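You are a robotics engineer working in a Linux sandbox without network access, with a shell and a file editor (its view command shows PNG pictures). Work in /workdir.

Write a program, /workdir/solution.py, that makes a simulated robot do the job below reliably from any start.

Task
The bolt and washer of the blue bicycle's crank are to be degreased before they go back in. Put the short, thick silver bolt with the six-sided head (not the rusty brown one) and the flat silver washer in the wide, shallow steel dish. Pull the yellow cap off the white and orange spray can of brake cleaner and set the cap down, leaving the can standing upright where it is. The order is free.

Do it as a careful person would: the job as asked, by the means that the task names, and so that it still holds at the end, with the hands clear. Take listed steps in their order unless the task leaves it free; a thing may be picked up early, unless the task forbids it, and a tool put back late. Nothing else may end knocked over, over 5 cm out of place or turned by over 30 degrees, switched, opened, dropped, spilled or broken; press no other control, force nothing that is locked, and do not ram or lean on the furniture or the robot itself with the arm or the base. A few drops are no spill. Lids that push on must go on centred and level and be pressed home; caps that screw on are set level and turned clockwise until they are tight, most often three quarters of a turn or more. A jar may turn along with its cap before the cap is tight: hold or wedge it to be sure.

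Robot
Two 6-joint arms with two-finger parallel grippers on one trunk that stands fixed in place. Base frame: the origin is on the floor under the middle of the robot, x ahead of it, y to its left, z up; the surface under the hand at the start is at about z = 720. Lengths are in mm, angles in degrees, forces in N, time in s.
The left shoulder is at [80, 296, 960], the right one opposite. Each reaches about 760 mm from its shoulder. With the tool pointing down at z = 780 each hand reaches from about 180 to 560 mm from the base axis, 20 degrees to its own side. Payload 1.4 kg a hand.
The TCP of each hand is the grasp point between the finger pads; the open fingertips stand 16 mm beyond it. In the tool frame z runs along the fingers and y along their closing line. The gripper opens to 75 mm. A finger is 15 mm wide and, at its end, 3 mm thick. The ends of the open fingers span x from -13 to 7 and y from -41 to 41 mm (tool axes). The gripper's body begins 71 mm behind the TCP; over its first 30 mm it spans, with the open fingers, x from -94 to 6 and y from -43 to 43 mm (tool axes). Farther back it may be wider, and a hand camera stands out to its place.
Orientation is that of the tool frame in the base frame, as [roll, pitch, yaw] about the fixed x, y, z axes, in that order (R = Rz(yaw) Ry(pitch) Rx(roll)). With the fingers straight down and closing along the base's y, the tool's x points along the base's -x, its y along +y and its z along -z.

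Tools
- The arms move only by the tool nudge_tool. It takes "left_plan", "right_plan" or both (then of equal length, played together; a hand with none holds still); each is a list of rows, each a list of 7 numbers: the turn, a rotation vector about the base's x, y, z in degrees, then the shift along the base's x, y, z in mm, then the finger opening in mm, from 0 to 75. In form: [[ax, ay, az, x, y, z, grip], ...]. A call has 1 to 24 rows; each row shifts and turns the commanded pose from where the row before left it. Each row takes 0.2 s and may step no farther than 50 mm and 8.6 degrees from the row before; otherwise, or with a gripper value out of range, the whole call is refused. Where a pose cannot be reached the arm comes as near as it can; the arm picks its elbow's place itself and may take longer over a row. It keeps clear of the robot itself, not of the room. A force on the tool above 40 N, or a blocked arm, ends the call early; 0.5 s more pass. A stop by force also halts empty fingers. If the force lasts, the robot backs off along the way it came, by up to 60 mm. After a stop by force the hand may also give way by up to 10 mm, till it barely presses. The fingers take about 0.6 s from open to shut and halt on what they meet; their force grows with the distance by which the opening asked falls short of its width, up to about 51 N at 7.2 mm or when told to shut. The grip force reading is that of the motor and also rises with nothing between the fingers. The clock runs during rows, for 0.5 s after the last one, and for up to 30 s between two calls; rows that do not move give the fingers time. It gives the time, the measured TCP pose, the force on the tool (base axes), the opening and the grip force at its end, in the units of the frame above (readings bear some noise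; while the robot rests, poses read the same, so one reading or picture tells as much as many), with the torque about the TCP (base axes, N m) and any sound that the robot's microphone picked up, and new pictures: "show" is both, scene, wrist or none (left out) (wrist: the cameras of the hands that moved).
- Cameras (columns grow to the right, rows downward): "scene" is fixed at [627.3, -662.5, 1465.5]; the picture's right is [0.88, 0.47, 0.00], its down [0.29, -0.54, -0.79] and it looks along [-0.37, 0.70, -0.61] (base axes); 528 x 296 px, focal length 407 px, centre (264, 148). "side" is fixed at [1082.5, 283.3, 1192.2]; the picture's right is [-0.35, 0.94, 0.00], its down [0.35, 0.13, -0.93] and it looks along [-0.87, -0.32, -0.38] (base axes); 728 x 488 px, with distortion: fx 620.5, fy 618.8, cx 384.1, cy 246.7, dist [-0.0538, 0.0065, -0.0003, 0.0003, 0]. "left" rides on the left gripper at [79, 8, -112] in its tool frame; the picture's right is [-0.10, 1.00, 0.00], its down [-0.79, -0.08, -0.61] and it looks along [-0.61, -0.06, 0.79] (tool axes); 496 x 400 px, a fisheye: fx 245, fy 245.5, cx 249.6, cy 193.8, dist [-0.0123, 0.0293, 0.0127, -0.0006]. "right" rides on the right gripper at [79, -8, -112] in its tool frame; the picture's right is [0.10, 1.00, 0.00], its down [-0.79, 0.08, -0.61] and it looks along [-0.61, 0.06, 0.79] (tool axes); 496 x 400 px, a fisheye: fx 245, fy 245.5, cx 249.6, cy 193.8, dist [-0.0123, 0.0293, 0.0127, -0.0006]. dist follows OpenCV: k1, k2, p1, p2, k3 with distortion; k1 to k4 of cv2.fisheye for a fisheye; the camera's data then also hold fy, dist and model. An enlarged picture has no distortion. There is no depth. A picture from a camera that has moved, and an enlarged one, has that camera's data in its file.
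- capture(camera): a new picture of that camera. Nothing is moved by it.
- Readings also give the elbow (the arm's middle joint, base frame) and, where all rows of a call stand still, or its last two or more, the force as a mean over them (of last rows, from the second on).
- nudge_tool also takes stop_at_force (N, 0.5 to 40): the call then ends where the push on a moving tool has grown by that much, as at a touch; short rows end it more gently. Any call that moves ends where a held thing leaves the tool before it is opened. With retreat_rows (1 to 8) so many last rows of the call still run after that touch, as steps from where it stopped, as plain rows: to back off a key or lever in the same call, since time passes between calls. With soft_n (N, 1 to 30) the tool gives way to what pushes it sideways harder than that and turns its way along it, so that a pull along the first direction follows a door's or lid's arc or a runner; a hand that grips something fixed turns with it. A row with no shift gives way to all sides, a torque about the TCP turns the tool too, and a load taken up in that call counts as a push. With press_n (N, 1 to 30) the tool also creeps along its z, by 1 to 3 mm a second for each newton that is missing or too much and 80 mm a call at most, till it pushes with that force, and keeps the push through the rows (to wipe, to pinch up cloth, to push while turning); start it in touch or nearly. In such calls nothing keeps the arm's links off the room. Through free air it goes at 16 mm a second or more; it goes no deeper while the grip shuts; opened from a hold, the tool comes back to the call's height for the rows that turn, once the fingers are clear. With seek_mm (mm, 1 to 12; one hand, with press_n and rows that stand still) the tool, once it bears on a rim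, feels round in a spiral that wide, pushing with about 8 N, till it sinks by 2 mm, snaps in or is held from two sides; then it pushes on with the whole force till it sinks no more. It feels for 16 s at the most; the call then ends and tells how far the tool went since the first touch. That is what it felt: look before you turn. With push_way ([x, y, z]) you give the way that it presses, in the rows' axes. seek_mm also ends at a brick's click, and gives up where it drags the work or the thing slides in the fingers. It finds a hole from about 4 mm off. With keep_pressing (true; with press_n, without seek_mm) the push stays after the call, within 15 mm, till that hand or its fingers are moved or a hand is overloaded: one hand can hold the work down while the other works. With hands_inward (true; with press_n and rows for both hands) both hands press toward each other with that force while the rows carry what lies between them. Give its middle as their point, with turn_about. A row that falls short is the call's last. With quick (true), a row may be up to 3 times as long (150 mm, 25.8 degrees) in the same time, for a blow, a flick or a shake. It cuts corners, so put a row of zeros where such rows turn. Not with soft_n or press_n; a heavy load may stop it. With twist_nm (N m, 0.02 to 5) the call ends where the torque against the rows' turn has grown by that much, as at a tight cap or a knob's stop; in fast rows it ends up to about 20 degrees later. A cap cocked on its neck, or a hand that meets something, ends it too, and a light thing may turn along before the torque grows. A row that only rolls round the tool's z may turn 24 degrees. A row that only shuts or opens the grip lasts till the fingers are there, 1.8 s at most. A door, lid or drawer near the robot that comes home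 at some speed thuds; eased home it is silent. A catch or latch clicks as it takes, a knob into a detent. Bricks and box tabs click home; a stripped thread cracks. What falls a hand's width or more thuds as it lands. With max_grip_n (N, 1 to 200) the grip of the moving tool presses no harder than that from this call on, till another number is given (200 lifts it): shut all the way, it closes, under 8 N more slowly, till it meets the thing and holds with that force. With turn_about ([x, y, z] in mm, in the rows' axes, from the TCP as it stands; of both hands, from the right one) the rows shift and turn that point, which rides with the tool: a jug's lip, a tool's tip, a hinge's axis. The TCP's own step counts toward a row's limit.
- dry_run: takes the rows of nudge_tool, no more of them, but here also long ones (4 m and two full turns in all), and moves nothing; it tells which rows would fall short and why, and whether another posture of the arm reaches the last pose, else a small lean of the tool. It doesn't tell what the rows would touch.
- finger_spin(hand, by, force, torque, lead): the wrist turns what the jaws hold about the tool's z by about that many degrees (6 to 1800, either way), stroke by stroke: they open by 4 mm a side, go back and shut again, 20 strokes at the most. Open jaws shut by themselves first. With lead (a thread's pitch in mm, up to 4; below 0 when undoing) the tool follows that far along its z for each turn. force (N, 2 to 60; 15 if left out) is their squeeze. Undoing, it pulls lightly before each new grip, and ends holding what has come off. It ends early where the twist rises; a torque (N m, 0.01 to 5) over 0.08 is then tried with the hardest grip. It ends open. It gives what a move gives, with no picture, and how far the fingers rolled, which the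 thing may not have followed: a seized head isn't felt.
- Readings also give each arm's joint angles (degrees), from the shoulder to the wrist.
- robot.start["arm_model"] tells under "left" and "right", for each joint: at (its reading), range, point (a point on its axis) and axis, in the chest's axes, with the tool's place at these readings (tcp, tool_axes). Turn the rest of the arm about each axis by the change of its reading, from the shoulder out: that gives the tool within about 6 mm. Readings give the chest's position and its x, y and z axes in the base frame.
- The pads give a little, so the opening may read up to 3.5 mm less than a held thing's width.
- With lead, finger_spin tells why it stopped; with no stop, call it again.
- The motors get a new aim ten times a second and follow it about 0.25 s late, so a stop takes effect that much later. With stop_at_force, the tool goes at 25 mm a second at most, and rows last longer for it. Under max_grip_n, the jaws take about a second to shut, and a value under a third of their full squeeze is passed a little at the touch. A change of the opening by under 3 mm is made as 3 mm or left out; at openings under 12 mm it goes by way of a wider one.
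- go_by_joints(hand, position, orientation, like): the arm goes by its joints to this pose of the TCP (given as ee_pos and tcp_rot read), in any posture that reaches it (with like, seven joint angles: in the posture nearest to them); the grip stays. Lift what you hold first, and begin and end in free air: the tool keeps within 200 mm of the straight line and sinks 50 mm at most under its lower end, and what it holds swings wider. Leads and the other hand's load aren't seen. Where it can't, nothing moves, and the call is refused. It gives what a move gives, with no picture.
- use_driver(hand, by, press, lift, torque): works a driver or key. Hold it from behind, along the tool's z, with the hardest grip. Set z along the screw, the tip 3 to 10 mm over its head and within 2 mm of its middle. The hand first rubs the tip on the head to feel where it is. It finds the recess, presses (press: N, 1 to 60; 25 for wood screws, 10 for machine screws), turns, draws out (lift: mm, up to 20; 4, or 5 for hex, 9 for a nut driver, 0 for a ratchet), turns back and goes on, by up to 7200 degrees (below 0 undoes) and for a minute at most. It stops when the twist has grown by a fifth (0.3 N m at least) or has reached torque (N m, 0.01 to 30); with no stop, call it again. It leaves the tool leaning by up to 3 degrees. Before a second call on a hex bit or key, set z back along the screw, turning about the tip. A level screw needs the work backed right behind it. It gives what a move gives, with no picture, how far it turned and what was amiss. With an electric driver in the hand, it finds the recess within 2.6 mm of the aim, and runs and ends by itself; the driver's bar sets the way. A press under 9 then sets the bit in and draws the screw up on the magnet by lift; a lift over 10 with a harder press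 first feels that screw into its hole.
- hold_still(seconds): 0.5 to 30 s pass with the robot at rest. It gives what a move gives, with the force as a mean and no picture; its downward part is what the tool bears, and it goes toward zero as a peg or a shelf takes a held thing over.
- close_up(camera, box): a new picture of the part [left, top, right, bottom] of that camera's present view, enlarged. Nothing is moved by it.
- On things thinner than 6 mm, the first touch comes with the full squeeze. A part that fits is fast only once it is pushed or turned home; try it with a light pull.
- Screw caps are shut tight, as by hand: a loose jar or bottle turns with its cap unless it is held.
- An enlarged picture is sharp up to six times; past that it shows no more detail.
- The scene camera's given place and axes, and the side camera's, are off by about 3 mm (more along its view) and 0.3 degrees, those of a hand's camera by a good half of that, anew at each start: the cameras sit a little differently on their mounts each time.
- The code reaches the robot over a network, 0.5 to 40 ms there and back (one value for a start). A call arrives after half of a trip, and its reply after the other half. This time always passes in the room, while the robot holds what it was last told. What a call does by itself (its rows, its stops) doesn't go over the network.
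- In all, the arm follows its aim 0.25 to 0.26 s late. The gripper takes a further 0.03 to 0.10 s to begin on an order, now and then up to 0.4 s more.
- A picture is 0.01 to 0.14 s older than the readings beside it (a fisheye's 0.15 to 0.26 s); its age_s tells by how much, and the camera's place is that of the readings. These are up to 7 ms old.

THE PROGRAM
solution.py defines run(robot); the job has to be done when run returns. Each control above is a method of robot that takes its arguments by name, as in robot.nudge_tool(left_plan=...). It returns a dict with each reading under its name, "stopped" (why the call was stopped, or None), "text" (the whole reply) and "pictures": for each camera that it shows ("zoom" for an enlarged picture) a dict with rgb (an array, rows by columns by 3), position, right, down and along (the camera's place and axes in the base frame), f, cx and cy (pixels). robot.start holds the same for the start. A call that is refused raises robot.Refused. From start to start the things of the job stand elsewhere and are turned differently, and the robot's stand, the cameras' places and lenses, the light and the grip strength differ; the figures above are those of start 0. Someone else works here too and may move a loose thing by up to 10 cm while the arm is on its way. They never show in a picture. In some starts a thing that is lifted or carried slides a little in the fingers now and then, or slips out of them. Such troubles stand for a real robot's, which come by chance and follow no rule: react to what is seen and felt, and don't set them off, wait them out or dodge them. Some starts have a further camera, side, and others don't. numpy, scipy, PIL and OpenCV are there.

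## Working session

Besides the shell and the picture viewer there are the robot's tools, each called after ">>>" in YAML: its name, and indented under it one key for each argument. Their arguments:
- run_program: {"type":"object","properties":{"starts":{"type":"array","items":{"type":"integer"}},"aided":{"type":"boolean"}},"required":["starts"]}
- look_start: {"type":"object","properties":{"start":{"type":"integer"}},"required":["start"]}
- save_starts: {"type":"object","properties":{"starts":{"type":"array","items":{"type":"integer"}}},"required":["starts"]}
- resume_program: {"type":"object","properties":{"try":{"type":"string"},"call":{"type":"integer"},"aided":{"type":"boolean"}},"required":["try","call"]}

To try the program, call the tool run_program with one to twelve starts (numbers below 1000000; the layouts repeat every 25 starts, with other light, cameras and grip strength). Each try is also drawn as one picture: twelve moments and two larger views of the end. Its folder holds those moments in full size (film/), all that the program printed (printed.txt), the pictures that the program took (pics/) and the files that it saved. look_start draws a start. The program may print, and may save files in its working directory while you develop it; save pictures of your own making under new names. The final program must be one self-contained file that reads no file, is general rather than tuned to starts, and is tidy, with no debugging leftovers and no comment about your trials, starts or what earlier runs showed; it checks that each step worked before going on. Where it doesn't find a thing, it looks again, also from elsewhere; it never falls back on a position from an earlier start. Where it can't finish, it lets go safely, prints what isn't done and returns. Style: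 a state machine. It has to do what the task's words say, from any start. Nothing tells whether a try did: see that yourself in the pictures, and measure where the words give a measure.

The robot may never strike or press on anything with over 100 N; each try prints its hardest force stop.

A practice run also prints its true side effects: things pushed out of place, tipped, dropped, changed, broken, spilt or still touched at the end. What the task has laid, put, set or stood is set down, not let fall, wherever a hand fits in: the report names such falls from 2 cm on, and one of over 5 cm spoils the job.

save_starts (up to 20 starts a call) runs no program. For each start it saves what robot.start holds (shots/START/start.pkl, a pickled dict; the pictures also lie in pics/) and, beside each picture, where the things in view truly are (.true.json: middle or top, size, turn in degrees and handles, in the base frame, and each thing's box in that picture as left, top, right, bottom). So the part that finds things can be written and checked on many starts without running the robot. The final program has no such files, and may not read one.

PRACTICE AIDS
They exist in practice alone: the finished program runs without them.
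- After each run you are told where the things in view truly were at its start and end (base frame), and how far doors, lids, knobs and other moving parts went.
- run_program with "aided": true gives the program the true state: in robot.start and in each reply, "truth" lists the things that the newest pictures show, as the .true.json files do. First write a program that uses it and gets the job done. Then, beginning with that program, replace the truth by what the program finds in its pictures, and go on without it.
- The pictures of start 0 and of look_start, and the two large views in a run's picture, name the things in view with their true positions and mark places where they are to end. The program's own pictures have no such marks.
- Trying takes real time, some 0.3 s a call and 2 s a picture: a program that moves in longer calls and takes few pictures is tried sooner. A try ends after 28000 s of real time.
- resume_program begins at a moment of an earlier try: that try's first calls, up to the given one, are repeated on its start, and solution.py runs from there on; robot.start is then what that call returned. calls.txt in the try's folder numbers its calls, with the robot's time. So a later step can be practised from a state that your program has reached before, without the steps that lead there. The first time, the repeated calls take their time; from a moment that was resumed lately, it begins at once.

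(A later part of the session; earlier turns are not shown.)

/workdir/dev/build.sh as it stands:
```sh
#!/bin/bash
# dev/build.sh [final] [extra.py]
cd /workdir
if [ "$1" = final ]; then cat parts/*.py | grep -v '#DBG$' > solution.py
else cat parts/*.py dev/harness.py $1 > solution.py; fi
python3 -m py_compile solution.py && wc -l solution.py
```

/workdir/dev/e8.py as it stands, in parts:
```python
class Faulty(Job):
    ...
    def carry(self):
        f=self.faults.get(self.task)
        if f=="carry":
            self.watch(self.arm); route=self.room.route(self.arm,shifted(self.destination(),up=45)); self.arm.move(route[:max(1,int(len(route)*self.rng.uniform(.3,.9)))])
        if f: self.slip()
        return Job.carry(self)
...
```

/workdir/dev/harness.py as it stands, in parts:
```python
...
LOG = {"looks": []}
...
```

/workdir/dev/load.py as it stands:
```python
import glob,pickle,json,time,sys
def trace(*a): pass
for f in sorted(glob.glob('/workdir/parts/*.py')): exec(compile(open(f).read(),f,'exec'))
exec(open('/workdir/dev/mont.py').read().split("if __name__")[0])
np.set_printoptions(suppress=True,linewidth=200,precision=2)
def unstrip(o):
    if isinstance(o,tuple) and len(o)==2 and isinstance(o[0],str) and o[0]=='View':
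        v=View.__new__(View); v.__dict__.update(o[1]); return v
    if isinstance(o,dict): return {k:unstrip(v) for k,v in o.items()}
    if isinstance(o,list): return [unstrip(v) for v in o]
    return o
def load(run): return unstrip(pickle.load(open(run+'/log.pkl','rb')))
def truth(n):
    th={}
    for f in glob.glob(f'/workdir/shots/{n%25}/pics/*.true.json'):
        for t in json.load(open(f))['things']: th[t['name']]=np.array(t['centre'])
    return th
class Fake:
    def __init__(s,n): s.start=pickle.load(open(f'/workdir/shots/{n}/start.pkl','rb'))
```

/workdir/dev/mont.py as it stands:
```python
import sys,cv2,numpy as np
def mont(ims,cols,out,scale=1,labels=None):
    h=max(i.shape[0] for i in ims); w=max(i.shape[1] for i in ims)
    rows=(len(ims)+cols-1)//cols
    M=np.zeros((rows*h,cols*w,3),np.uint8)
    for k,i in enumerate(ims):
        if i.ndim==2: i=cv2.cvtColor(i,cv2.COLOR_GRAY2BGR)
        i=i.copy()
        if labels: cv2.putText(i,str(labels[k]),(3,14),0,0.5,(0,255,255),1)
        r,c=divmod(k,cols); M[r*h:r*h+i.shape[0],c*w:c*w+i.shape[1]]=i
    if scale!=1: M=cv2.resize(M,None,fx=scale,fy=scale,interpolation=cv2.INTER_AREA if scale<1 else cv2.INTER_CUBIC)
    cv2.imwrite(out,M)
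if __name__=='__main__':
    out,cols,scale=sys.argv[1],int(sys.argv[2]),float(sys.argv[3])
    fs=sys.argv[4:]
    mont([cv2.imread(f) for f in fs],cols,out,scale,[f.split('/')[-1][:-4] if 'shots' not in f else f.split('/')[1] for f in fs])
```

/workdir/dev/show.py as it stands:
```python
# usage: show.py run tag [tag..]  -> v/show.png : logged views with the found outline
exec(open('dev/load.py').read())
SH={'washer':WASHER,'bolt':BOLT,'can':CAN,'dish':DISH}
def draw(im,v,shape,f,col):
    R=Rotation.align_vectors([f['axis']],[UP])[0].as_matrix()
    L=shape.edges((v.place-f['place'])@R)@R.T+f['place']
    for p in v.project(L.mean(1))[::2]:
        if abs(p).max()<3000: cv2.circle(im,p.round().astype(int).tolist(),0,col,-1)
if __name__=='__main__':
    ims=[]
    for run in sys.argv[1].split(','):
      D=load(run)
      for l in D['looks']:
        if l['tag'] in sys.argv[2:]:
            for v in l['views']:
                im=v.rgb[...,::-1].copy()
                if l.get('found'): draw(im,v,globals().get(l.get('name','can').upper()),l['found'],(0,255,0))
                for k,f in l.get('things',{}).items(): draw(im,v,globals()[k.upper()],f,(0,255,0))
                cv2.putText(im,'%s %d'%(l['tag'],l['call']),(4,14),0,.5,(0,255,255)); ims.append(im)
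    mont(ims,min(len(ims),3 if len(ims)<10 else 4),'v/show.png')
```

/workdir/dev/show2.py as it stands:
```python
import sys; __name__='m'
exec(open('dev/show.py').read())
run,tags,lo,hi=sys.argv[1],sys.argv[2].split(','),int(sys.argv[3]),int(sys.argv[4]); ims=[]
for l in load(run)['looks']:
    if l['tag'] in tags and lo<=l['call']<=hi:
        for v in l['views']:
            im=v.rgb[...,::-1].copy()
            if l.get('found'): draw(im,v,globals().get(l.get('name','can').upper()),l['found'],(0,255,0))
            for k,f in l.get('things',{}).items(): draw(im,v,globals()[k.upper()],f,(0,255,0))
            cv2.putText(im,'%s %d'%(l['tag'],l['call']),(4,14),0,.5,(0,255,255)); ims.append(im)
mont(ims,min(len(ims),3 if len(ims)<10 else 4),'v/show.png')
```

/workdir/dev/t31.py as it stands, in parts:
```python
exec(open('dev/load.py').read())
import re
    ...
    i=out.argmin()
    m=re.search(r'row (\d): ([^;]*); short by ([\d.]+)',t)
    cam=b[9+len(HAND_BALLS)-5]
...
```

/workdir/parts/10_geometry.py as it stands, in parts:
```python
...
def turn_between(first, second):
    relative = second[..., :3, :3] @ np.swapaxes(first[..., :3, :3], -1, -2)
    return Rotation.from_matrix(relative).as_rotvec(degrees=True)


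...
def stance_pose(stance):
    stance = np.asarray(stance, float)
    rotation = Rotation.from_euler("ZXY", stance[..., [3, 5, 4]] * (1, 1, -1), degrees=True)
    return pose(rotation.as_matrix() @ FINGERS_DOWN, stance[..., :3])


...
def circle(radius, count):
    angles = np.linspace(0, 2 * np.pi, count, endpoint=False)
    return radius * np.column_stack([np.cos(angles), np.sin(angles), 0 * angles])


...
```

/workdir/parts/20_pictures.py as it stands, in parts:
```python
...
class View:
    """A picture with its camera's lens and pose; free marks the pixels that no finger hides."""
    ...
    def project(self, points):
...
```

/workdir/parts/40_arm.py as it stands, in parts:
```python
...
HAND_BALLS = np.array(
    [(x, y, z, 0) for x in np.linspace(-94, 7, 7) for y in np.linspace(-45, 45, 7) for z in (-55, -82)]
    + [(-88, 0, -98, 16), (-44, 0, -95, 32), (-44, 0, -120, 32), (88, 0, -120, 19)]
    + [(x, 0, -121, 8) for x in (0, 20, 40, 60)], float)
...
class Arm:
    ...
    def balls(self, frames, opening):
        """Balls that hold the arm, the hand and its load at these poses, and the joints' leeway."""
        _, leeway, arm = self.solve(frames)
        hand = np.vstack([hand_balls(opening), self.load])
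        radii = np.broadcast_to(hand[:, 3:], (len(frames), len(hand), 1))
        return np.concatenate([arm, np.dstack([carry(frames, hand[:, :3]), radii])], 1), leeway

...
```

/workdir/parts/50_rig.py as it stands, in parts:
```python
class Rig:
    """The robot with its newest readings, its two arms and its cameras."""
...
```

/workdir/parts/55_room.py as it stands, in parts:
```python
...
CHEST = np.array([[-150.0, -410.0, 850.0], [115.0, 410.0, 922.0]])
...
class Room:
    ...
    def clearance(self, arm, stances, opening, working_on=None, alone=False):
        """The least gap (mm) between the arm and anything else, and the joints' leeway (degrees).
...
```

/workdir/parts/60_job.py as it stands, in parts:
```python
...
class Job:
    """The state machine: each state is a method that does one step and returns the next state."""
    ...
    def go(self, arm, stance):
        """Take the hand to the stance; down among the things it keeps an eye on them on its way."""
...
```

```bash
cd /workdir; cat > dev/e9.py <<'EOF'
def MAIN(robot):
    J=Job(robot); rng=np.random.default_rng(2); out=[]
    arm=J.rig.left
    J.go(J.rig.right,np.array([300,-520,985,-30,5,0.]))
    n=0
    while n<1500:
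        st=np.array([rng.uniform(170,380),rng.uniform(-100,450),rng.choice([735,735,750,770,800,850,900,940,980]),rng.uniform(-110,110),rng.choice([0,0,5,10,20,30,45,60,78]),rng.choice([0,0,0,0,-15,15])])
        g,l=J.room.clearance(arm,st,38.,"washer",alone=True)
        b=arm.balls(stance_pose(st[None]),38.)[0][0]
        o=(np.maximum(CHEST[0]-b[:,:3],b[:,:3]-CHEST[1]).max(-1)-b[:,3]).min()
        if l[0]<4 or not -5<o<90: continue
        f=stance_pose(st); here=arm.aim
        mid=stance_pose(st+np.array([100,0,0,0,0,0]))
        rows=[np.r_[turn_between(a,b),b[:3,3]-a[:3,3],38.].tolist() for a,b in ((here,mid),(mid,f))]
        try: r=robot.dry_run(left_plan=rows)
        except robot.Refused as e: print(e); continue
        out.append((st,g[0],l[0],r["text"])); n+=1
    LOG["dry"]=out
EOF
dev/build.sh dev/e9.py
```

```text
1794 solution.py
```

>>> run_program:
  starts: [9]

```text
start 9: the program ran to its end; ended at 62 s after 1501 calls; force stops 0; side effects: none; picture: runs/021_start9/film.png
truly, at the start (base frame, mm): crank bolt middle [362.0, -147.0, 732.0], turned -168.0 degrees; parts dish middle [405.0, 339.0, 741.0], turned -62.0 degrees; 22 mm washer middle [241.0, 158.0, 721.0], turned -88.0 degrees; brake cleaner can middle [419.0, -14.0, 801.0], turned -137.0 degrees; lid middle [419.0, -14.0, 873.0], turned -137.0 degrees; screwdriver middle [658.0, 211.0, 728.0], turned -152.0 degrees
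truly, at the end (base frame, mm): crank bolt middle [362.0, -147.0, 732.0], turned -168.0 degrees; parts dish middle [405.0, 339.0, 741.0], turned -62.0 degrees; 22 mm washer middle [241.0, 158.0, 721.0], turned -88.0 degrees; brake cleaner can middle [419.0, -14.0, 801.0], turned -137.0 degrees; open tin middle [280.0, -490.0, 757.0], turned -90.0 degrees; pedal middle [363.0, -641.0, 730.0], turned -10.0 degrees; pedal platform middle [360.0, -654.0, 730.0], turned to 0.0 degrees (shut 0.0, open 360.0); lid middle [419.0, -14.0, 873.0], turned -137.0 degrees; green wheel middle [582.0, -730.0, 804.0], turned to 0.0 degrees (shut 0.0, open 360.0); screwdriver middle [658.0, 211.0, 728.0], turned -152.0 degrees; grease jar middle [676.0, -495.0, 773.0], turned -90.0 degrees; 13 mm spanner middle [591.0, -290.0, 723.0], turned -177.0 degrees
truly, parts that move: pedal platform turns from 0 (shut) to 360 (open) degrees: 0 at the start, 0 to 0 on the way, 0 at the end; green wheel turns from 0 (shut) to 360 (open) degrees: 0 at the start, 0 to 0 on the way, 0 at the end
calls 1501, robot time 5, real 205, cpu 9
```

```bash
cd /workdir; cat > dev/t32.py <<'EOF'
exec(open('dev/load.py').read())
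import re,collections
from scipy.optimize import differential_evolution
D=load('runs/021_start9')['dry']
print(collections.Counter(re.sub(r'; short.*','',t) for *_,t in D))
R=Rig(Fake(9)); arm=R.left
D=[d for d in D if 'other arm' not in d[3] and ("body" in d[3] or 'every' in d[3])]
S=np.array([d[0] for d in D]); bad=np.array(['body' in d[3] for d in D])
short=np.array([float(re.findall(r'short by ([\d.]+)',d[3])[-1]) if b else 0 for d,b in zip(D,bad)])
B=arm.balls(stance_pose(S),38.)[0]
pickle.dump((S,bad,short,B),open('/tmp/dry.pkl','wb'))
print(len(S),bad.sum())
A=B[:,:9]; F=stance_pose(S)
def gaps(p):
    xf,zb,zt,cx,cz,cr,ar,pr,pz,hr=p
    cam=np.dstack([carry(F,np.array([[cx,0,cz]])),np.full((len(S),1,1),cr)])
    a=A[:,:5].copy(); a[...,3]+=ar
    h=B[:,9:].copy(); h=np.delete(h,len(HAND_BALLS)-5,1)[:,::3]; h[...,3]+=hr
    b=np.concatenate([cam,a,h],1)
    lo,hi=np.array([-150,-410,zb]),np.array([xf,410,zt])
    d=np.maximum(lo-b[...,:3],b[...,:3]-hi); box=np.linalg.norm(np.maximum(d,0),axis=-1)+np.minimum(d.max(-1),0)-b[...,3]
    ped=np.hypot(np.hypot(b[...,0]-60,b[...,1]-300),b[...,2]-np.clip(b[...,2],900,pz))-pr-b[...,3]
    return box,ped
def cost(p):
    box,ped=gaps(p); g=np.minimum(box,ped).min(1)
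    return np.where(bad,np.log1p(np.exp(g/3)),np.log1p(np.exp(-g/3))).sum()
r=differential_evolution(cost,[(100,160),(780,870),(900,960),(60,110),(-140,-90),(10,70),(-20,30),(20,90),(920,1050),(-10,40)],maxiter=40,popsize=8,seed=0,polish=False)
print(r.x,r.fun); box,ped=gaps(r.x); g=np.minimum(box,ped).min(1)
print('bad but clear',np.sort(g[bad])[-15:]); print('ok but hit',np.sort(g[~bad])[:15])
print(collections.Counter(np.minimum(box,ped)[bad].argmin(1)), (ped.min(1)<box.min(1))[bad].sum())
for i in np.argsort(-g*bad)[:12]: print(S[i].round(),g[i].round(),short[i],np.minimum(box,ped)[i].argmin())
EOF
time python3 dev/t32.py
```

```text
Counter({'every row is in reach': 1045, "left hand would fall short: row 2 (row 2: the arm would meet the robot's body": 425, "left hand would fall short: row 1 (row 1: the arm can't take that pose from this posture": 10, 'left hand would fall short: row 1 (row 1: joint 4 at its end (1 is at the shoulder)': 8, "left hand would fall short: row 1, 2 (row 1: the arm would meet the robot's body": 5, "left hand would fall short: row 1, 2 (row 1: the arm can't take that pose from this posture": 5, 'left hand would fall short: row 2 (row 2: joint 4 at its end (1 is at the shoulder)': 1, 'left hand would fall short: row 1, 2 (row 1: joint 4 at its end (1 is at the shoulder)': 1})
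1475 430
[ 157.68  784.4   900.6    85.13 -139.51   10.2   -15.98   58.83  974.14    9.47] 360.1076071080545
bad but clear [ 9.1   9.23  9.35  9.46  9.64 10.49 10.98 11.01 12.29 12.51 13.15 13.65 15.43 16.57 38.26]
ok but hit [-25.06 -23.21 -23.21 -22.77 -17.57 -16.71 -15.03 -14.77 -14.77 -14.57 -14.26 -14.19 -14.   -13.72 -13.24]
Counter({np.int64(0): 223, np.int64(34): 46, np.int64(62): 33, np.int64(94): 26, np.int64(66): 12, np.int64(88): 11, np.int64(4): 10, np.int64(11): 7, np.int64(40): 7, np.int64(60): 5, np.int64(10): 5, np.int64(25): 5, np.int64(44): 4, np.int64(56): 3, np.int64(38): 3, np.int64(90): 3, np.int64(92): 3, np.int64(35): 3, np.int64(6): 3, np.int64(3): 2, np.int64(1): 2, np.int64(64): 2, np.int64(52): 2, np.int64(84): 2, np.int64(76): 2, np.int64(29): 2, np.int64(82): 1, np.int64(24): 1, np.int64(72): 1, np.int64(70): 1}) 19
[293. 448. 735. -28.  78.  15.] 38.0 92.0 11
[245.  66. 735.  56.  10.   0.] 17.0 3.0 0
[233. 445. 800. -58.   5.  15.] 15.0 3.0 34
[271.  23. 770.  45.  20.   0.] 14.0 4.0 0
[256.  16. 770.  54.  20.   0.] 13.0 5.0 0
[217. 430. 735.  -5.  10.   0.] 13.0 48.0 40
[237. 347. 750.  98.   0.   0.] 12.0 5.0 90
[225. 319. 735. -86.   0.   0.] 11.0 4.0 66
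[228. 295. 735.  55.   0.   0.] 11.0 11.0 0
[228. 242. 770. -94.  45.   0.] 10.0 3.0 62
[225.  64. 770. -90.  60.   0.] 10.0 4.0 66
[235. 414. 735.  -8.  10.   0.] 9.0 50.0 0
real	1m16.034s
user	1m3.175s
sys	0m9.778s
```

```bash
cd /workdir; cat > dev/t33.py <<'EOF'
exec(open('dev/load.py').read())
S,bad,short,B=pickle.load(open('/tmp/dry.pkl','rb'))
cam=B[:,9+len(HAND_BALLS)-5]
im=np.full((900,1500,3),255,np.uint8)
def P(x,z,o): return (int(o+(x-40)*2.2),int(880-(z-700)*2.0))
for k,(lo,hi) in enumerate([(-300,180),(180,400),(400,700)]):
    o=k*500
    cv2.rectangle(im,P(40,850,o),P(115,922,o),(0,0,0),1)
    for x in range(50,260,50): cv2.putText(im,str(x),P(x,700,o),0,.4,(0,0,0))
    for z in range(750,1150,50): cv2.putText(im,str(z),P(42,z,o),0,.4,(0,0,0))
    for c,b,s in zip(cam,bad,short):
        if lo<=c[1]<hi and c[0]<260: cv2.circle(im,P(c[0],c[2],o),2+int(min(s,60)/12),(0,0,255) if b else (0,160,0),-1 if not b else 1)
cv2.imwrite('v/dry.png',im)
EOF
python3 dev/t33.py
```

```text
(no output)
```

View /workdir/v/dry.png

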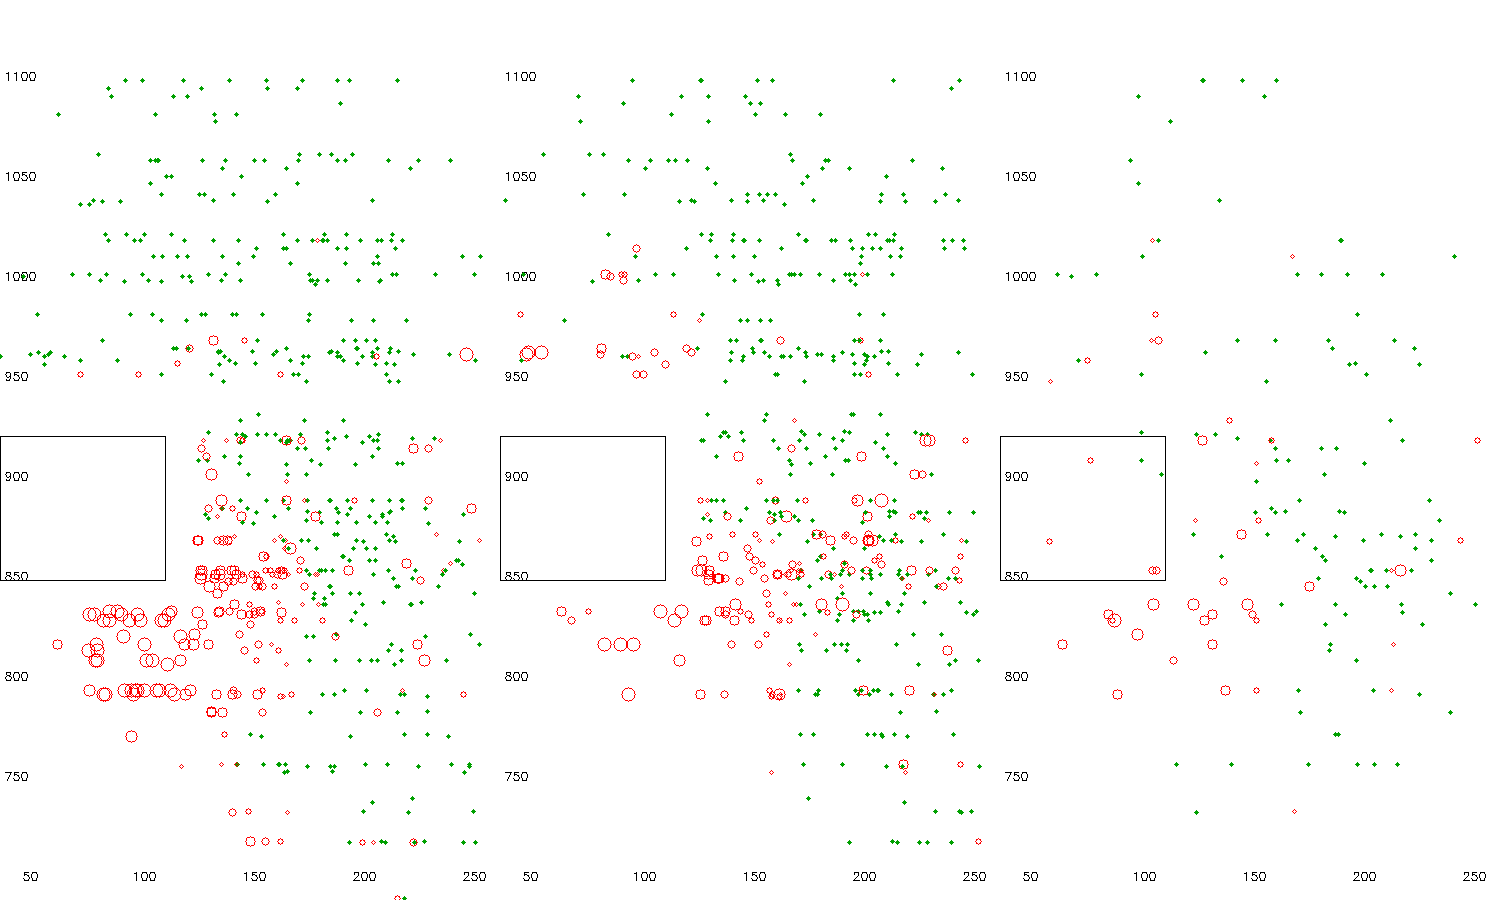

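```bash
cd /workdir; cat > dev/t34.py <<'EOF'
exec(open('dev/load.py').read())
import collections
from scipy.optimize import differential_evolution,minimize
S,bad,short,B=pickle.load(open('/tmp/dry.pkl','rb'))
A=B[:,:9]; F=stance_pose(S)
def gaps(p):
    xf,zb,zt,yw,pr,pz,ar=p[:7]; sp=p[7:].reshape(-1,4)
    sp=np.vstack([sp,sp[1:]*(1,-1,1,1)])
    h=np.dstack([carry(F,sp[:,:3]),np.broadcast_to(sp[:,3:],(len(S),len(sp),1))])
    a=A[:,:5].copy(); a[...,3]+=ar
    b=np.concatenate([h,a],1)
    lo,hi=np.array([-150,-yw,zb]),np.array([xf,yw,zt])
    d=np.maximum(lo-b[...,:3],b[...,:3]-hi); box=np.linalg.norm(np.maximum(d,0),axis=-1)+np.minimum(d.max(-1),0)-b[...,3]
    ped=np.hypot(np.hypot(b[...,0]-60,b[...,1]-300),b[...,2]-np.clip(b[...,2],900,pz))-pr-b[...,3]
    return box,ped
def cost(p):
    box,ped=gaps(p); g=np.minimum(box,ped).min(1)
    return np.minimum(np.logaddexp(0,np.where(bad,g,-g)/3),6).sum()
best=None; rng=np.random.default_rng(0)
for k in range(6):
    p=np.array([125,840,922,420,50,980,0, 105,0,-150,30, -44,50,-65,30, -44,0,-130,40, -80,40,-60,20.])+rng.normal(size=23)*(8 if k else 0)
    r=minimize(cost,p,method='L-BFGS-B',options=dict(maxiter=60,eps=0.05)); print(r.fun,r.x.round(),flush=True)
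    if best is None or r.fun<best.fun: best=r
box,ped=gaps(best.x); G=np.minimum(box,ped); g=G.min(1)
print('bad but clear',np.sort(g[bad])[-15:]); print('ok but hit',np.sort(g[~bad])[:15])
print(collections.Counter(G[bad].argmin(1).tolist()), (ped.min(1)<box.min(1))[bad].sum())
for i in np.argsort(-g*bad)[:12]: print(S[i].round(),g[i].round(),short[i],G[i].argmin())
EOF
time python3 dev/t34.py
```

```text
72.07912936801038 [ 150.  801.  845.  421.   49.  950.   15.   85.    9. -117.   30.  -14.   22.  -39.   60.  -45.   -0. -130.   39.  -72.   47.  -58.   34.]
68.57070024712844 [ 153.  802.  848.  423.   53.  951.    7.   85.    9. -118.   27.  -15.   22.  -40.   57.  -51.   -0. -143.   64.  -70.   50.  -59.   27.]
67.51550931195503 [ 149.  800.  844.  419.   49.  947.   14.   85.    9. -116.   31.  -15.   21.  -39.   62.  -51.    0. -138.   68.  -70.   51.  -57.   31.]
72.75254915734163 [ 150.  809.  844.  417.   48.  950.   13.   83.    8. -117.   32.  -42.   45.  -68.   22.  -53.   -0. -136.   71.  -26.   12.  -42.   74.]
67.55727684417721 [ 147.  801.  841.  417.   47.  949.   18.   86.    9. -116.   33.  -15.   20.  -38.   65.  -53.   -0. -137.   71.  -64.   49.  -56.   35.]
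67.8638042289224 [ 150.  800.  845.  419.   49.  952.   12.   85.    8. -117.   30.  -14.   22.  -39.   60.  -50.    0. -138.   67.  -69.   49.  -57.   31.]
bad but clear [-0.64 -0.49 -0.17 -0.16  0.34  0.63  0.73  1.17  1.37  1.54  1.73  2.7   3.63  5.12  5.72]
ok but hit [-5.71 -3.23 -2.76 -2.56 -2.14 -0.81 -0.29 -0.13  0.03  0.08  0.16  0.25  0.3   0.36  0.39]
Counter({0: 212, 4: 108, 1: 52, 6: 30, 3: 10, 10: 5, 7: 4, 2: 4, 5: 3, 9: 2}) 27
[201. 312. 850.  68.  20.  15.] 6.0 5.0 1
[293. 448. 735. -28.  78.  15.] 5.0 92.0 5
[219. 195. 735. -60.   0.   0.] 4.0 3.0 4
[233. 445. 800. -58.   5.  15.] 3.0 3.0 4
[173. 353. 900. -43.   0.   0.] 2.0 4.0 4
[271.  23. 770.  45.  20.   0.] 2.0 4.0 0
[295. 333. 800.  41.  45.   0.] 1.0 4.0 0
[306. -90. 750. -24.  60.   0.] 1.0 5.0 7
[248. 200. 735. -32.   0.   0.] 1.0 5.0 0
[303.  -9. 850.  25.  45. -15.] 1.0 6.0 0
[225. 319. 735. -86.   0.   0.] 0.0 4.0 4
[211. 193. 980. -53.   5.   0.] 93.0 0.0 4
real	0m41.097s
user	0m49.844s
sys	0m6.010s
```

```bash
cd /workdir; cat > dev/t35.py <<'EOF'
exec(open('dev/load.py').read())
s=Fake(0).start; ims=[]
for c in ('side','scene'):
    v=View(s['pictures'][c]); k=1 if c=='side' else 1.4
    im=cv2.resize(v.rgb[...,::-1],None,fx=k,fy=k)
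    for box,col in ((CHEST,(0,0,255)),(np.array([[-100,-415,795],[140,415,850.]]),(0,255,0))):
        P=np.array(list(itertools.product(*box.T)))
        for a,b in itertools.combinations(P,2):
            if (a!=b).sum()==1: cv2.line(im,*[tuple((v.project(q)*k).astype(int).tolist()) for q in (a,b)],col,1)
    ims.append(im)
mont(ims,2,'v/show.png')
EOF
python3 dev/t35.py
```

```text
(no output)
```

View /workdir/v/show.png

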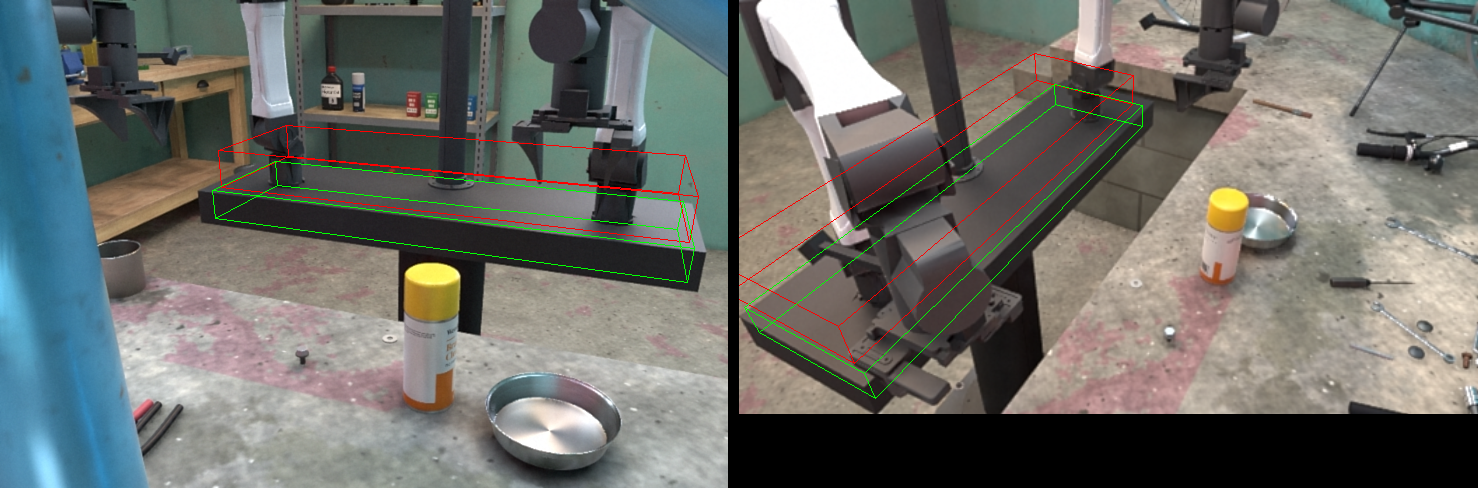

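```bash
cd /workdir; cat > dev/t36.py <<'EOF'
exec(open('dev/load.py').read())
from scipy.optimize import minimize
S,bad,short,B=pickle.load(open('/tmp/dry.pkl','rb'))
def gaps(p):
    xf,zb,zt,yw,pr,pz=p; b=B
    lo,hi=np.array([-150,-yw,zb]),np.array([xf,yw,zt])
    d=np.maximum(lo-b[...,:3],b[...,:3]-hi); box=np.linalg.norm(np.maximum(d,0),axis=-1)+np.minimum(d.max(-1),0)-b[...,3]
    b=B[:,9:]
    ped=np.hypot(np.hypot(b[...,0]-60,b[...,1]-300),b[...,2]-np.clip(b[...,2],900,pz))-pr-b[...,3]
    return np.minimum(box.min(1),ped.min(1))
def cost(p):
    g=gaps(p); return np.where(bad,3*np.logaddexp(0,g/3),np.logaddexp(0,-g/3)).sum()
r=minimize(cost,[160,790,860,435,60,960.],method='L-BFGS-B',options=dict(maxiter=30,eps=0.05)); print(r.fun,r.x.round())
for p in (r.x,[162,780,865,440,65,960]):
    g=gaps(p)
    print('bad but clear',np.sort(g[bad])[-25:].round()); print('ok but hit',np.sort(g[~bad])[:60:2].round(),(g[~bad]<0).sum())
    for i in np.argsort(-g*bad)[:12]: print(S[i].round(),g[i].round(),short[i])
EOF
time python3 dev/t36.py
```

```text
355.64836916762044 [172. 788. 856. 439.  73. 942.]
bad but clear [-1. -0.  0.  0.  1.  1.  1.  1.  1.  2.  2.  3.  3.  4.  4.  4.  5.  5.  5.  5.  6.  6.  7.  9. 15.]
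ok but hit [-18. -15. -15. -14. -14. -13. -12. -11. -10. -10.  -9.  -9.  -8.  -8.  -8.  -6.  -6.  -6.  -5.  -5.  -5.  -4.  -4.  -4.  -4.  -4.  -3.  -3.  -3.  -3.] 75
[293. 448. 735. -28.  78.  15.] 15.0 92.0
[188. 316. 900.  99.  10.   0.] 9.0 7.0
[228. 242. 770. -94.  45.   0.] 7.0 3.0
[ 205.  -92.  850. -103.   45.    0.] 6.0 4.0
[173. 353. 900. -43.   0.   0.] 6.0 4.0
[225.  64. 770. -90.  60.   0.] 5.0 4.0
[233. 445. 800. -58.   5.  15.] 5.0 3.0
[225. 319. 735. -86.   0.   0.] 5.0 4.0
[ 241.   44.  750. -101.    0.    0.] 5.0 4.0
[237. 347. 750.  98.   0.   0.] 4.0 5.0
[201. 312. 850.  68.  20.  15.] 4.0 5.0
[223. 296. 735.  90.  30.   0.] 4.0 5.0
bad but clear [ 8.  8.  8.  9.  9.  9.  9. 10. 10. 10. 11. 11. 11. 11. 11. 12. 13. 14. 14. 14. 14. 15. 16. 16. 19.]
ok but hit [-13. -12. -11. -10.  -8.  -7.  -6.  -6.  -5.  -5.  -5.  -5.  -4.  -4.  -4.  -4.  -3.  -3.  -2.  -2.  -2.  -1.  -1.  -0.  -0.  -0.  -0.  -0.   0.   0.] 56
[293. 448. 735. -28.  78.  15.] 19.0 92.0
[228. 242. 770. -94.  45.   0.] 16.0 3.0
[188. 316. 900.  99.  10.   0.] 16.0 7.0
[225.  64. 770. -90.  60.   0.] 15.0 4.0
[225. 319. 735. -86.   0.   0.] 14.0 4.0
[ 241.   44.  750. -101.    0.    0.] 14.0 4.0
[237. 347. 750.  98.   0.   0.] 14.0 5.0
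[173. 353. 900. -43.   0.   0.] 14.0 4.0
[223. 296. 735.  90.  30.   0.] 13.0 5.0
[223. 308. 735. -88.  30.   0.] 12.0 6.0
[231.  77. 735. -97.   0.   0.] 11.0 8.0
[219. 120. 770.  63.   0.   0.] 11.0 4.0
real	0m21.917s
user	0m19.954s
sys	0m1.664s
```

```bash
cd /workdir; grep -E "STATE|TROUBLE|sight|seek|option" runs/019_start19/trace.txt | cut -c1-170 | sed -n 1,70p; cat runs/019_start19/printed.txt | head -30
```

```text
[0 0] STATE calibrate
[31 25] STATE survey
[87 42] seek can <[461.1 -48.  808. ] fit 0.78> 16 True
[87 42] seek dish <[542. 221. 762.] fit 0.72> 16 True
[87 42] seek washer <[566.8  53.2 721. ] fit 0.52> 16 True
[87 42] seek bolt <[ 373.7 -227.3  735.5] fit 0.68> 16 True
[100 82] seek washer <[566.   53.2 721. ] fit 0.85> 16 True
[100 82] STATE choose
[100 82] STATE plan_pick
[100 82] option left 324.39 [565.4   53.5  737.11 -26.    30.     0.  ]
[100 82] option right 245.03 [564.17  53.04 736.83   4.91  35.     0.  ]
[100 82] STATE approach
[109 103] sight washer <[566.   53.2 721. ] fit 0.95> [0. 0. 0.] 1
[113 106] sight washer <[566.4  53.2 721. ] fit 0.94> [0.4 0.  0. ] 1
[113 106] STATE pinch
[122 113] sight washer <[566.4  53.2 721. ] fit 0.93> [0. 0. 0.] 1
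[131 124] STATE carry
[138 131] TROUBLE slip
[138 131] STATE recover
[153 143] STATE survey
[204 165] seek washer <[519.  128.2 721. ] fit 0.92> 40 True
[204 165] STATE choose
[204 165] STATE plan_pick
[204 165] option left 308.54 [ 517.98  125.47  736.   -110.52    0.      0.  ]
[204 165] option right 203.30 [519.22 123.99 735.91  93.01  45.     0.  ]
[204 165] STATE approach
[215 185] sight washer <[517.4 127.  721. ] fit 0.91> [-1.6 -1.2  0. ] 1
[219 187] sight washer <[517.4 127.  721. ] fit 0.76> [0. 0. 0.] 1
[219 187] STATE pinch
[229 196] sight washer <[517. 127. 721.] fit 0.33> [-0.4  0.   0. ] 1
[229 196] TROUBLE the washer is not where it was
[229 196] STATE recover
[244 210] STATE survey
[300 233] seek washer <[519.  128.2 721. ] fit 0.92> 40 True
[300 233] STATE choose
[300 233] STATE plan_pick
[300 233] option left 307.61 [ 517.98  125.47  736.   -110.52    0.      0.  ]
[300 233] option right 201.94 [519.22 123.99 735.91  93.01  45.     0.  ]
[300 233] STATE approach
[311 254] sight washer <[517.4 127.  721. ] fit 0.91> [-1.6 -1.2  0. ] 1
[315 257] sight washer <[517.4 127.  721. ] fit 0.78> [0. 0. 0.] 1
[315 257] STATE pinch
[323 263] sight washer <[517. 127. 721.] fit 0.26> [-0.4  0.   0. ] 1
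[323 263] TROUBLE the washer is not where it was
[323 263] STATE recover
[338 278] STATE survey
[396 300] seek washer <[519.  128.2 721. ] fit 0.92> 40 True
[396 300] STATE choose
[396 300] STATE plan_pick
[396 300] option left 307.61 [ 517.98  125.47  736.   -110.52    0.      0.  ]
[396 300] option right 201.55 [519.22 123.99 735.91  93.01  45.     0.  ]
[396 300] STATE approach
[407 321] sight washer <[517.4 127.  721. ] fit 0.91> [-1.6 -1.2  0. ] 1
[411 324] sight washer <[517.4 127.  721. ] fit 0.72> [0. 0. 0.] 1
[411 324] STATE pinch
[419 331] sight washer <[517.4 127.  721. ] fit 0.29> [0. 0. 0.] 1
[419 331] TROUBLE the washer is not where it was
[419 331] STATE recover
[434 345] STATE survey
[490 367] seek washer <[518.6 128.2 721. ] fit 0.91> 40 True
[490 367] STATE choose
[490 367] STATE plan_pick
[490 367] option left 307.95 [ 517.58  125.47  736.   -110.53    0.      0.  ]
[490 367] option right 202.01 [518.82 123.99 735.91  93.03  45.     0.  ]
[490 367] STATE approach
[501 389] sight washer <[516.6 127.4 721. ] fit 0.91> [-2.  -0.8  0. ] 1
[505 392] sight washer <[517.4 127.  721. ] fit 0.60> [ 0.8 -0.4  0. ] 1
[505 392] TROUBLE the washer is not where it was
[505 392] STATE recover
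[520 406] STATE survey
INJECTED slip of washer at [514. 128. 803.  -4.  20.   0.]
carry: slip
pinch: the washer is not where it was
pinch: the washer is not where it was
pinch: the washer is not where it was
approach: the washer is not where it was
pinch: the washer is not where it was
approach: the washer is not where it was
INJECTED slip of bolt at [ 369. -219.  777.  -59.   39.    0.]
carry: slip
INJECTED slip of cap at [476. -45. 913. 100.  54.  -3.]
lift_cap: slip
Not done: the washer is not in the dish
calls 1112, robot time 948, real 1831, cpu 386
```

```bash
cd /workdir; python3 dev/show2.py runs/019_start19 sight,watch 210 230
```

```text
(no output)
```

View /workdir/v/show.png

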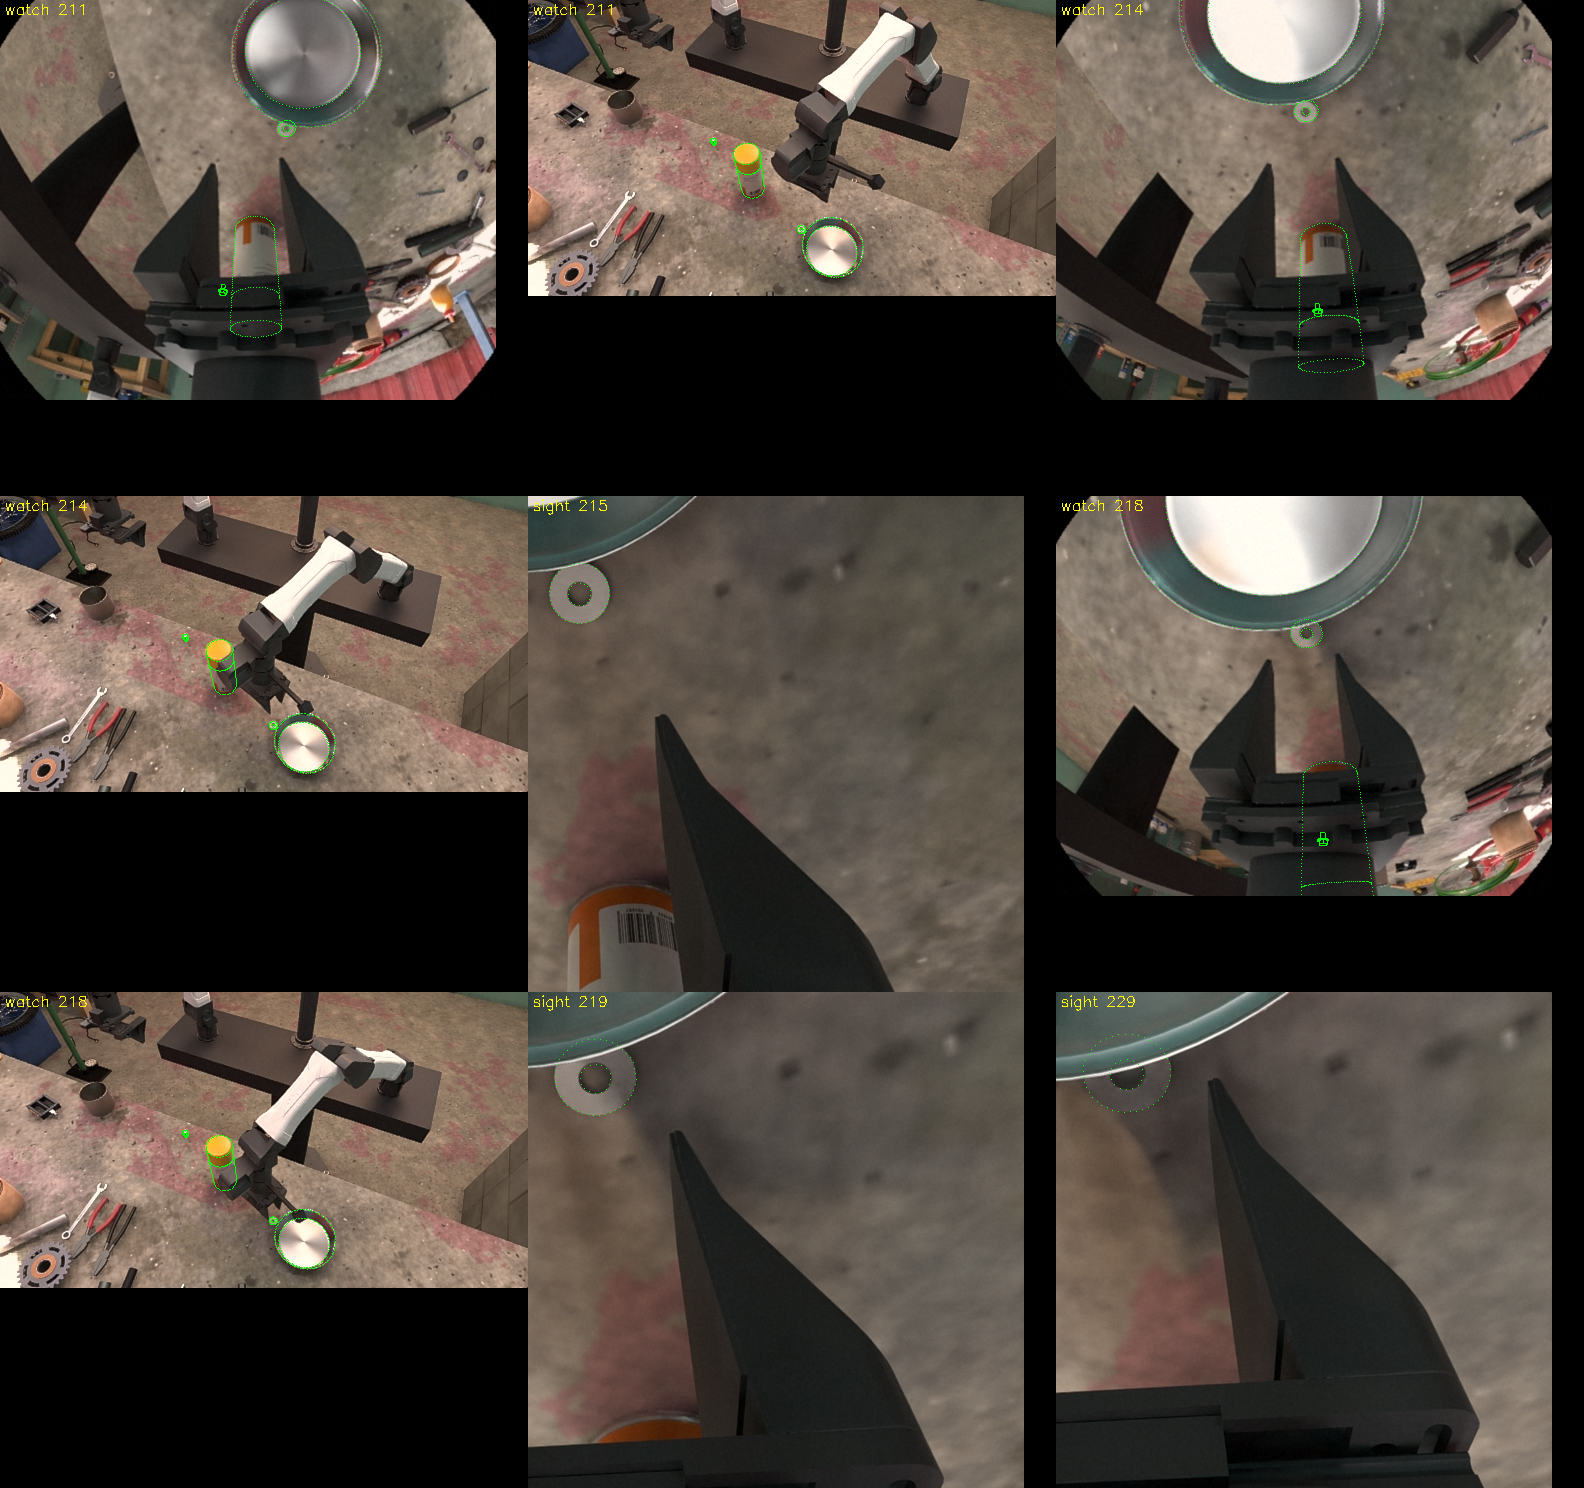

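```bash
cd /workdir; cat runs/019_start5/printed.txt | head -30;  grep -E "STATE|TROUBLE|sight|seek|option|down|destin" runs/019_start5/trace.txt | cut -c1-150 | sed -n 1,150p
```

```text
pinch: the fingers missed the washer
INJECTED slip of bolt at [447. -24. 804.  32.  33.   0.]
carry: slip
INJECTED slip of cap at [680. -26. 898. -71.  88.   3.]
lift_cap: slip
carry: the left hand has no clear way
carry: the left hand has no clear way
carry: the left hand has no clear way
carry: the left hand has no clear way
carry: the left hand has no clear way
Not done: the washer is not in the dish
Not done: the bolt is not in the dish
Not done: the cap is not off the can and set down
calls 599, robot time 735, real 2988, cpu 1545
[0 0] STATE calibrate
[30 25] STATE survey
[84 42] seek can <[675.8 -32.4 808. ] fit 0.54> 16 True
[84 42] seek dish <[486. 194. 762.] fit 0.65> 16 True
[84 42] seek washer <[581.2  40.  721. ] fit 0.84> 16 True
[84 42] seek bolt <[ 461.5 -177.4  735.5] fit 0.55> 16 True
[84 42] STATE choose
[84 42] STATE plan_pick
[84 42] option left 321.21 [579.43  40.52 736.83 -16.51  35.     0.  ]
[84 42] option right 312.45 [578.64  38.33 736.43  33.13  40.     0.  ]
[84 42] STATE approach
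[93 83] sight washer <[581.2  40.4 721. ] fit 0.97> [0.  0.4 0. ] 1
[97 86] sight washer <[581.2  40.4 721. ] fit 0.96> [0. 0. 0.] 1
[97 86] STATE pinch
[106 94] sight washer <[581.2  40.  721. ] fit 0.96> [ 0.  -0.4  0. ] 1
[115 102] down [-0.5   1.79 -1.1   0.29  0.5  -0.07]
[116 104] TROUBLE the fingers missed the washer
[116 104] STATE recover
[135 122] STATE survey
[193 143] seek washer <[587.6  52.4 721. ] fit 0.26> 40 True
[193 143] seek washer <[ 716.4 -362.   721. ] fit 0.38> 16 True
[206 161] seek washer <[587.6  55.4 721. ] fit 0.12> 40 True
[206 161] seek washer <[ 718.8 -366.4  721. ] fit 0.49> 16 True
[223 182] seek washer <[486.8 141.4 734. ] fit 0.12> 40 True
[223 182] seek washer <[ 715.6 -362.4  721. ] fit 0.36> 16 True
[242 205] seek washer <[486.8 141.4 734. ] fit 0.12> 40 True
[242 205] seek washer <[ 733.6 -132.   721. ] fit 0.31> 16 True
[242 205] STATE choose
[242 205] STATE plan_pick
[242 205] option left 312.99 [ 457.13 -172.21  753.41  -49.94   45.      0.  ]
[242 205] option right 313.29 [ 456.79 -178.77  754.61   17.01   30.      0.  ]
[242 205] STATE approach
[251 234] sight bolt <[ 462.9 -176.8  735.5] fit 0.65> [1.45 0.55 0.  ] 1
[255 238] sight bolt <[ 461.7 -177.6  735.5] fit 0.63> [-1.25 -0.8   0.  ] 1
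[255 238] STATE pinch
[262 245] sight bolt <[ 461.8 -177.5  735.5] fit 0.62> [0.1 0.1 0. ] 1
[267 252] down [-0.68 -0.37  0.06  0.13  0.45  0.21]
[269 255] STATE carry
[276 263] TROUBLE slip
[276 263] STATE recover
[291 276] STATE survey
[343 298] seek washer <[515.4  -2.  721. ] fit 0.00> 40 True
[343 298] seek washer <[650.4 155.2 721. ] fit 0.24> 16 True
[343 298] seek bolt <[518.9  -2.1 729.3][-0.87  0.39 -0.31] fit 0.41> 40 True
[343 298] seek bolt <[504.2   8.9 735.5] fit 0.37> 16 True
[356 338] seek washer <[582.   53.4 721. ] fit 0.23> 40 True
[356 338] seek washer <[ 623.6 -398.8  721. ] fit 0.48> 16 True
[356 338] seek bolt <[516.5  -2.6 729.3][-0.93  0.2  -0.31] fit 0.43> 40 True
[356 338] seek bolt <[507.8   0.8 729.1][ 0.91 -0.19  0.37] fit 0.33> 16 True
[372 377] seek washer <[582.   53.4 721. ] fit 0.23> 40 True
[372 377] seek washer <[ 734. -132.  721.] fit 0.35> 16 True
[372 377] seek bolt <[516.5  -2.6 729.3][-0.93  0.2  -0.31] fit 0.43> 40 True
[372 377] seek bolt <[507.8   0.9 729.1][ 0.91 -0.19  0.37] fit 0.33> 16 True
[391 417] seek washer <[582.   53.4 721. ] fit 0.23> 40 True
[391 417] seek washer <[ 715.2 -362.4  721. ] fit 0.40> 16 True
[391 417] seek bolt <[516.5  -2.6 729.3][-0.93  0.2  -0.31] fit 0.43> 40 True
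[391 417] seek bolt <[507.8   0.9 729.1][ 0.91 -0.19  0.37] fit 0.33> 16 True
[391 417] STATE choose
[391 417] STATE plan_cap
[391 417] option left 200.59 [671.43 -22.06 820.   -68.    78.     0.  ] [673.82 -39.74 883.87  84.    85.     0.  ]
[391 417] option right 204.06 [673.24 -39.26 820.    80.    78.     0.  ] [671.9  -21.47 883.87 -72.    85.     0.  ]
[391 417] STATE approach_can
[399 460] STATE hold_can
[420 481] STATE grip_cap
[439 501] STATE pull_cap
[441 504] STATE lift_cap
[445 510] TROUBLE slip
[445 510] STATE recover
[459 526] STATE carry
[461 526] destination [573.16 -56.66 765.39 -26.03  50.     0.  ]
[461 526] TROUBLE the left hand has no clear way
[461 526] STATE recover
[463 530] STATE carry
[465 530] destination [573.16 -56.66 765.39 -26.03  50.     0.  ]
[465 530] TROUBLE the left hand has no clear way
[465 530] STATE recover
[467 535] STATE carry
[469 535] destination [573.16 -56.66 765.39 -26.03  50.     0.  ]
[469 535] TROUBLE the left hand has no clear way
[469 535] STATE recover
[471 539] STATE carry
[473 539] destination [573.16 -56.66 765.39 -26.03  50.     0.  ]
[473 539] TROUBLE the left hand has no clear way
[473 539] STATE recover
[475 544] STATE carry
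[477 544] destination [573.16 -56.66 765.39 -26.03  50.     0.  ]
[477 544] TROUBLE the left hand has no clear way
[477 544] STATE recover
[479 549] STATE put_down
[485 557] STATE choose
[485 557] STATE survey
[547 580] seek bolt <[516.6  -2.5 729.3][-0.9   0.29 -0.31] fit 0.46> 40 False
[547 580] seek bolt <[504.7   7.6 735.5] fit 0.31> 16 False
[560 619] seek bolt <[517.2  -4.1 729.3][-0.93  0.2  -0.31] fit 0.48> 40 False
[560 619] seek bolt <[575.3  42.7 729.5][ 0.31  0.94 -0.16] fit 0.24> 16 False
[575 658] seek bolt <[517.2  -4.1 729.3][-0.93  0.2  -0.31] fit 0.48> 40 False
[575 658] seek bolt <[575.3  42.7 729.5][ 0.31  0.94 -0.16] fit 0.24> 16 False
[597 698] seek bolt <[517.2  -4.1 729.3][-0.93  0.2  -0.31] fit 0.48> 40 False
[597 698] seek bolt <[515.9  -2.7 729.5][-0.97  0.21 -0.16] fit 0.39> 16 False
[597 698] STATE choose
[597 698] STATE finish
```

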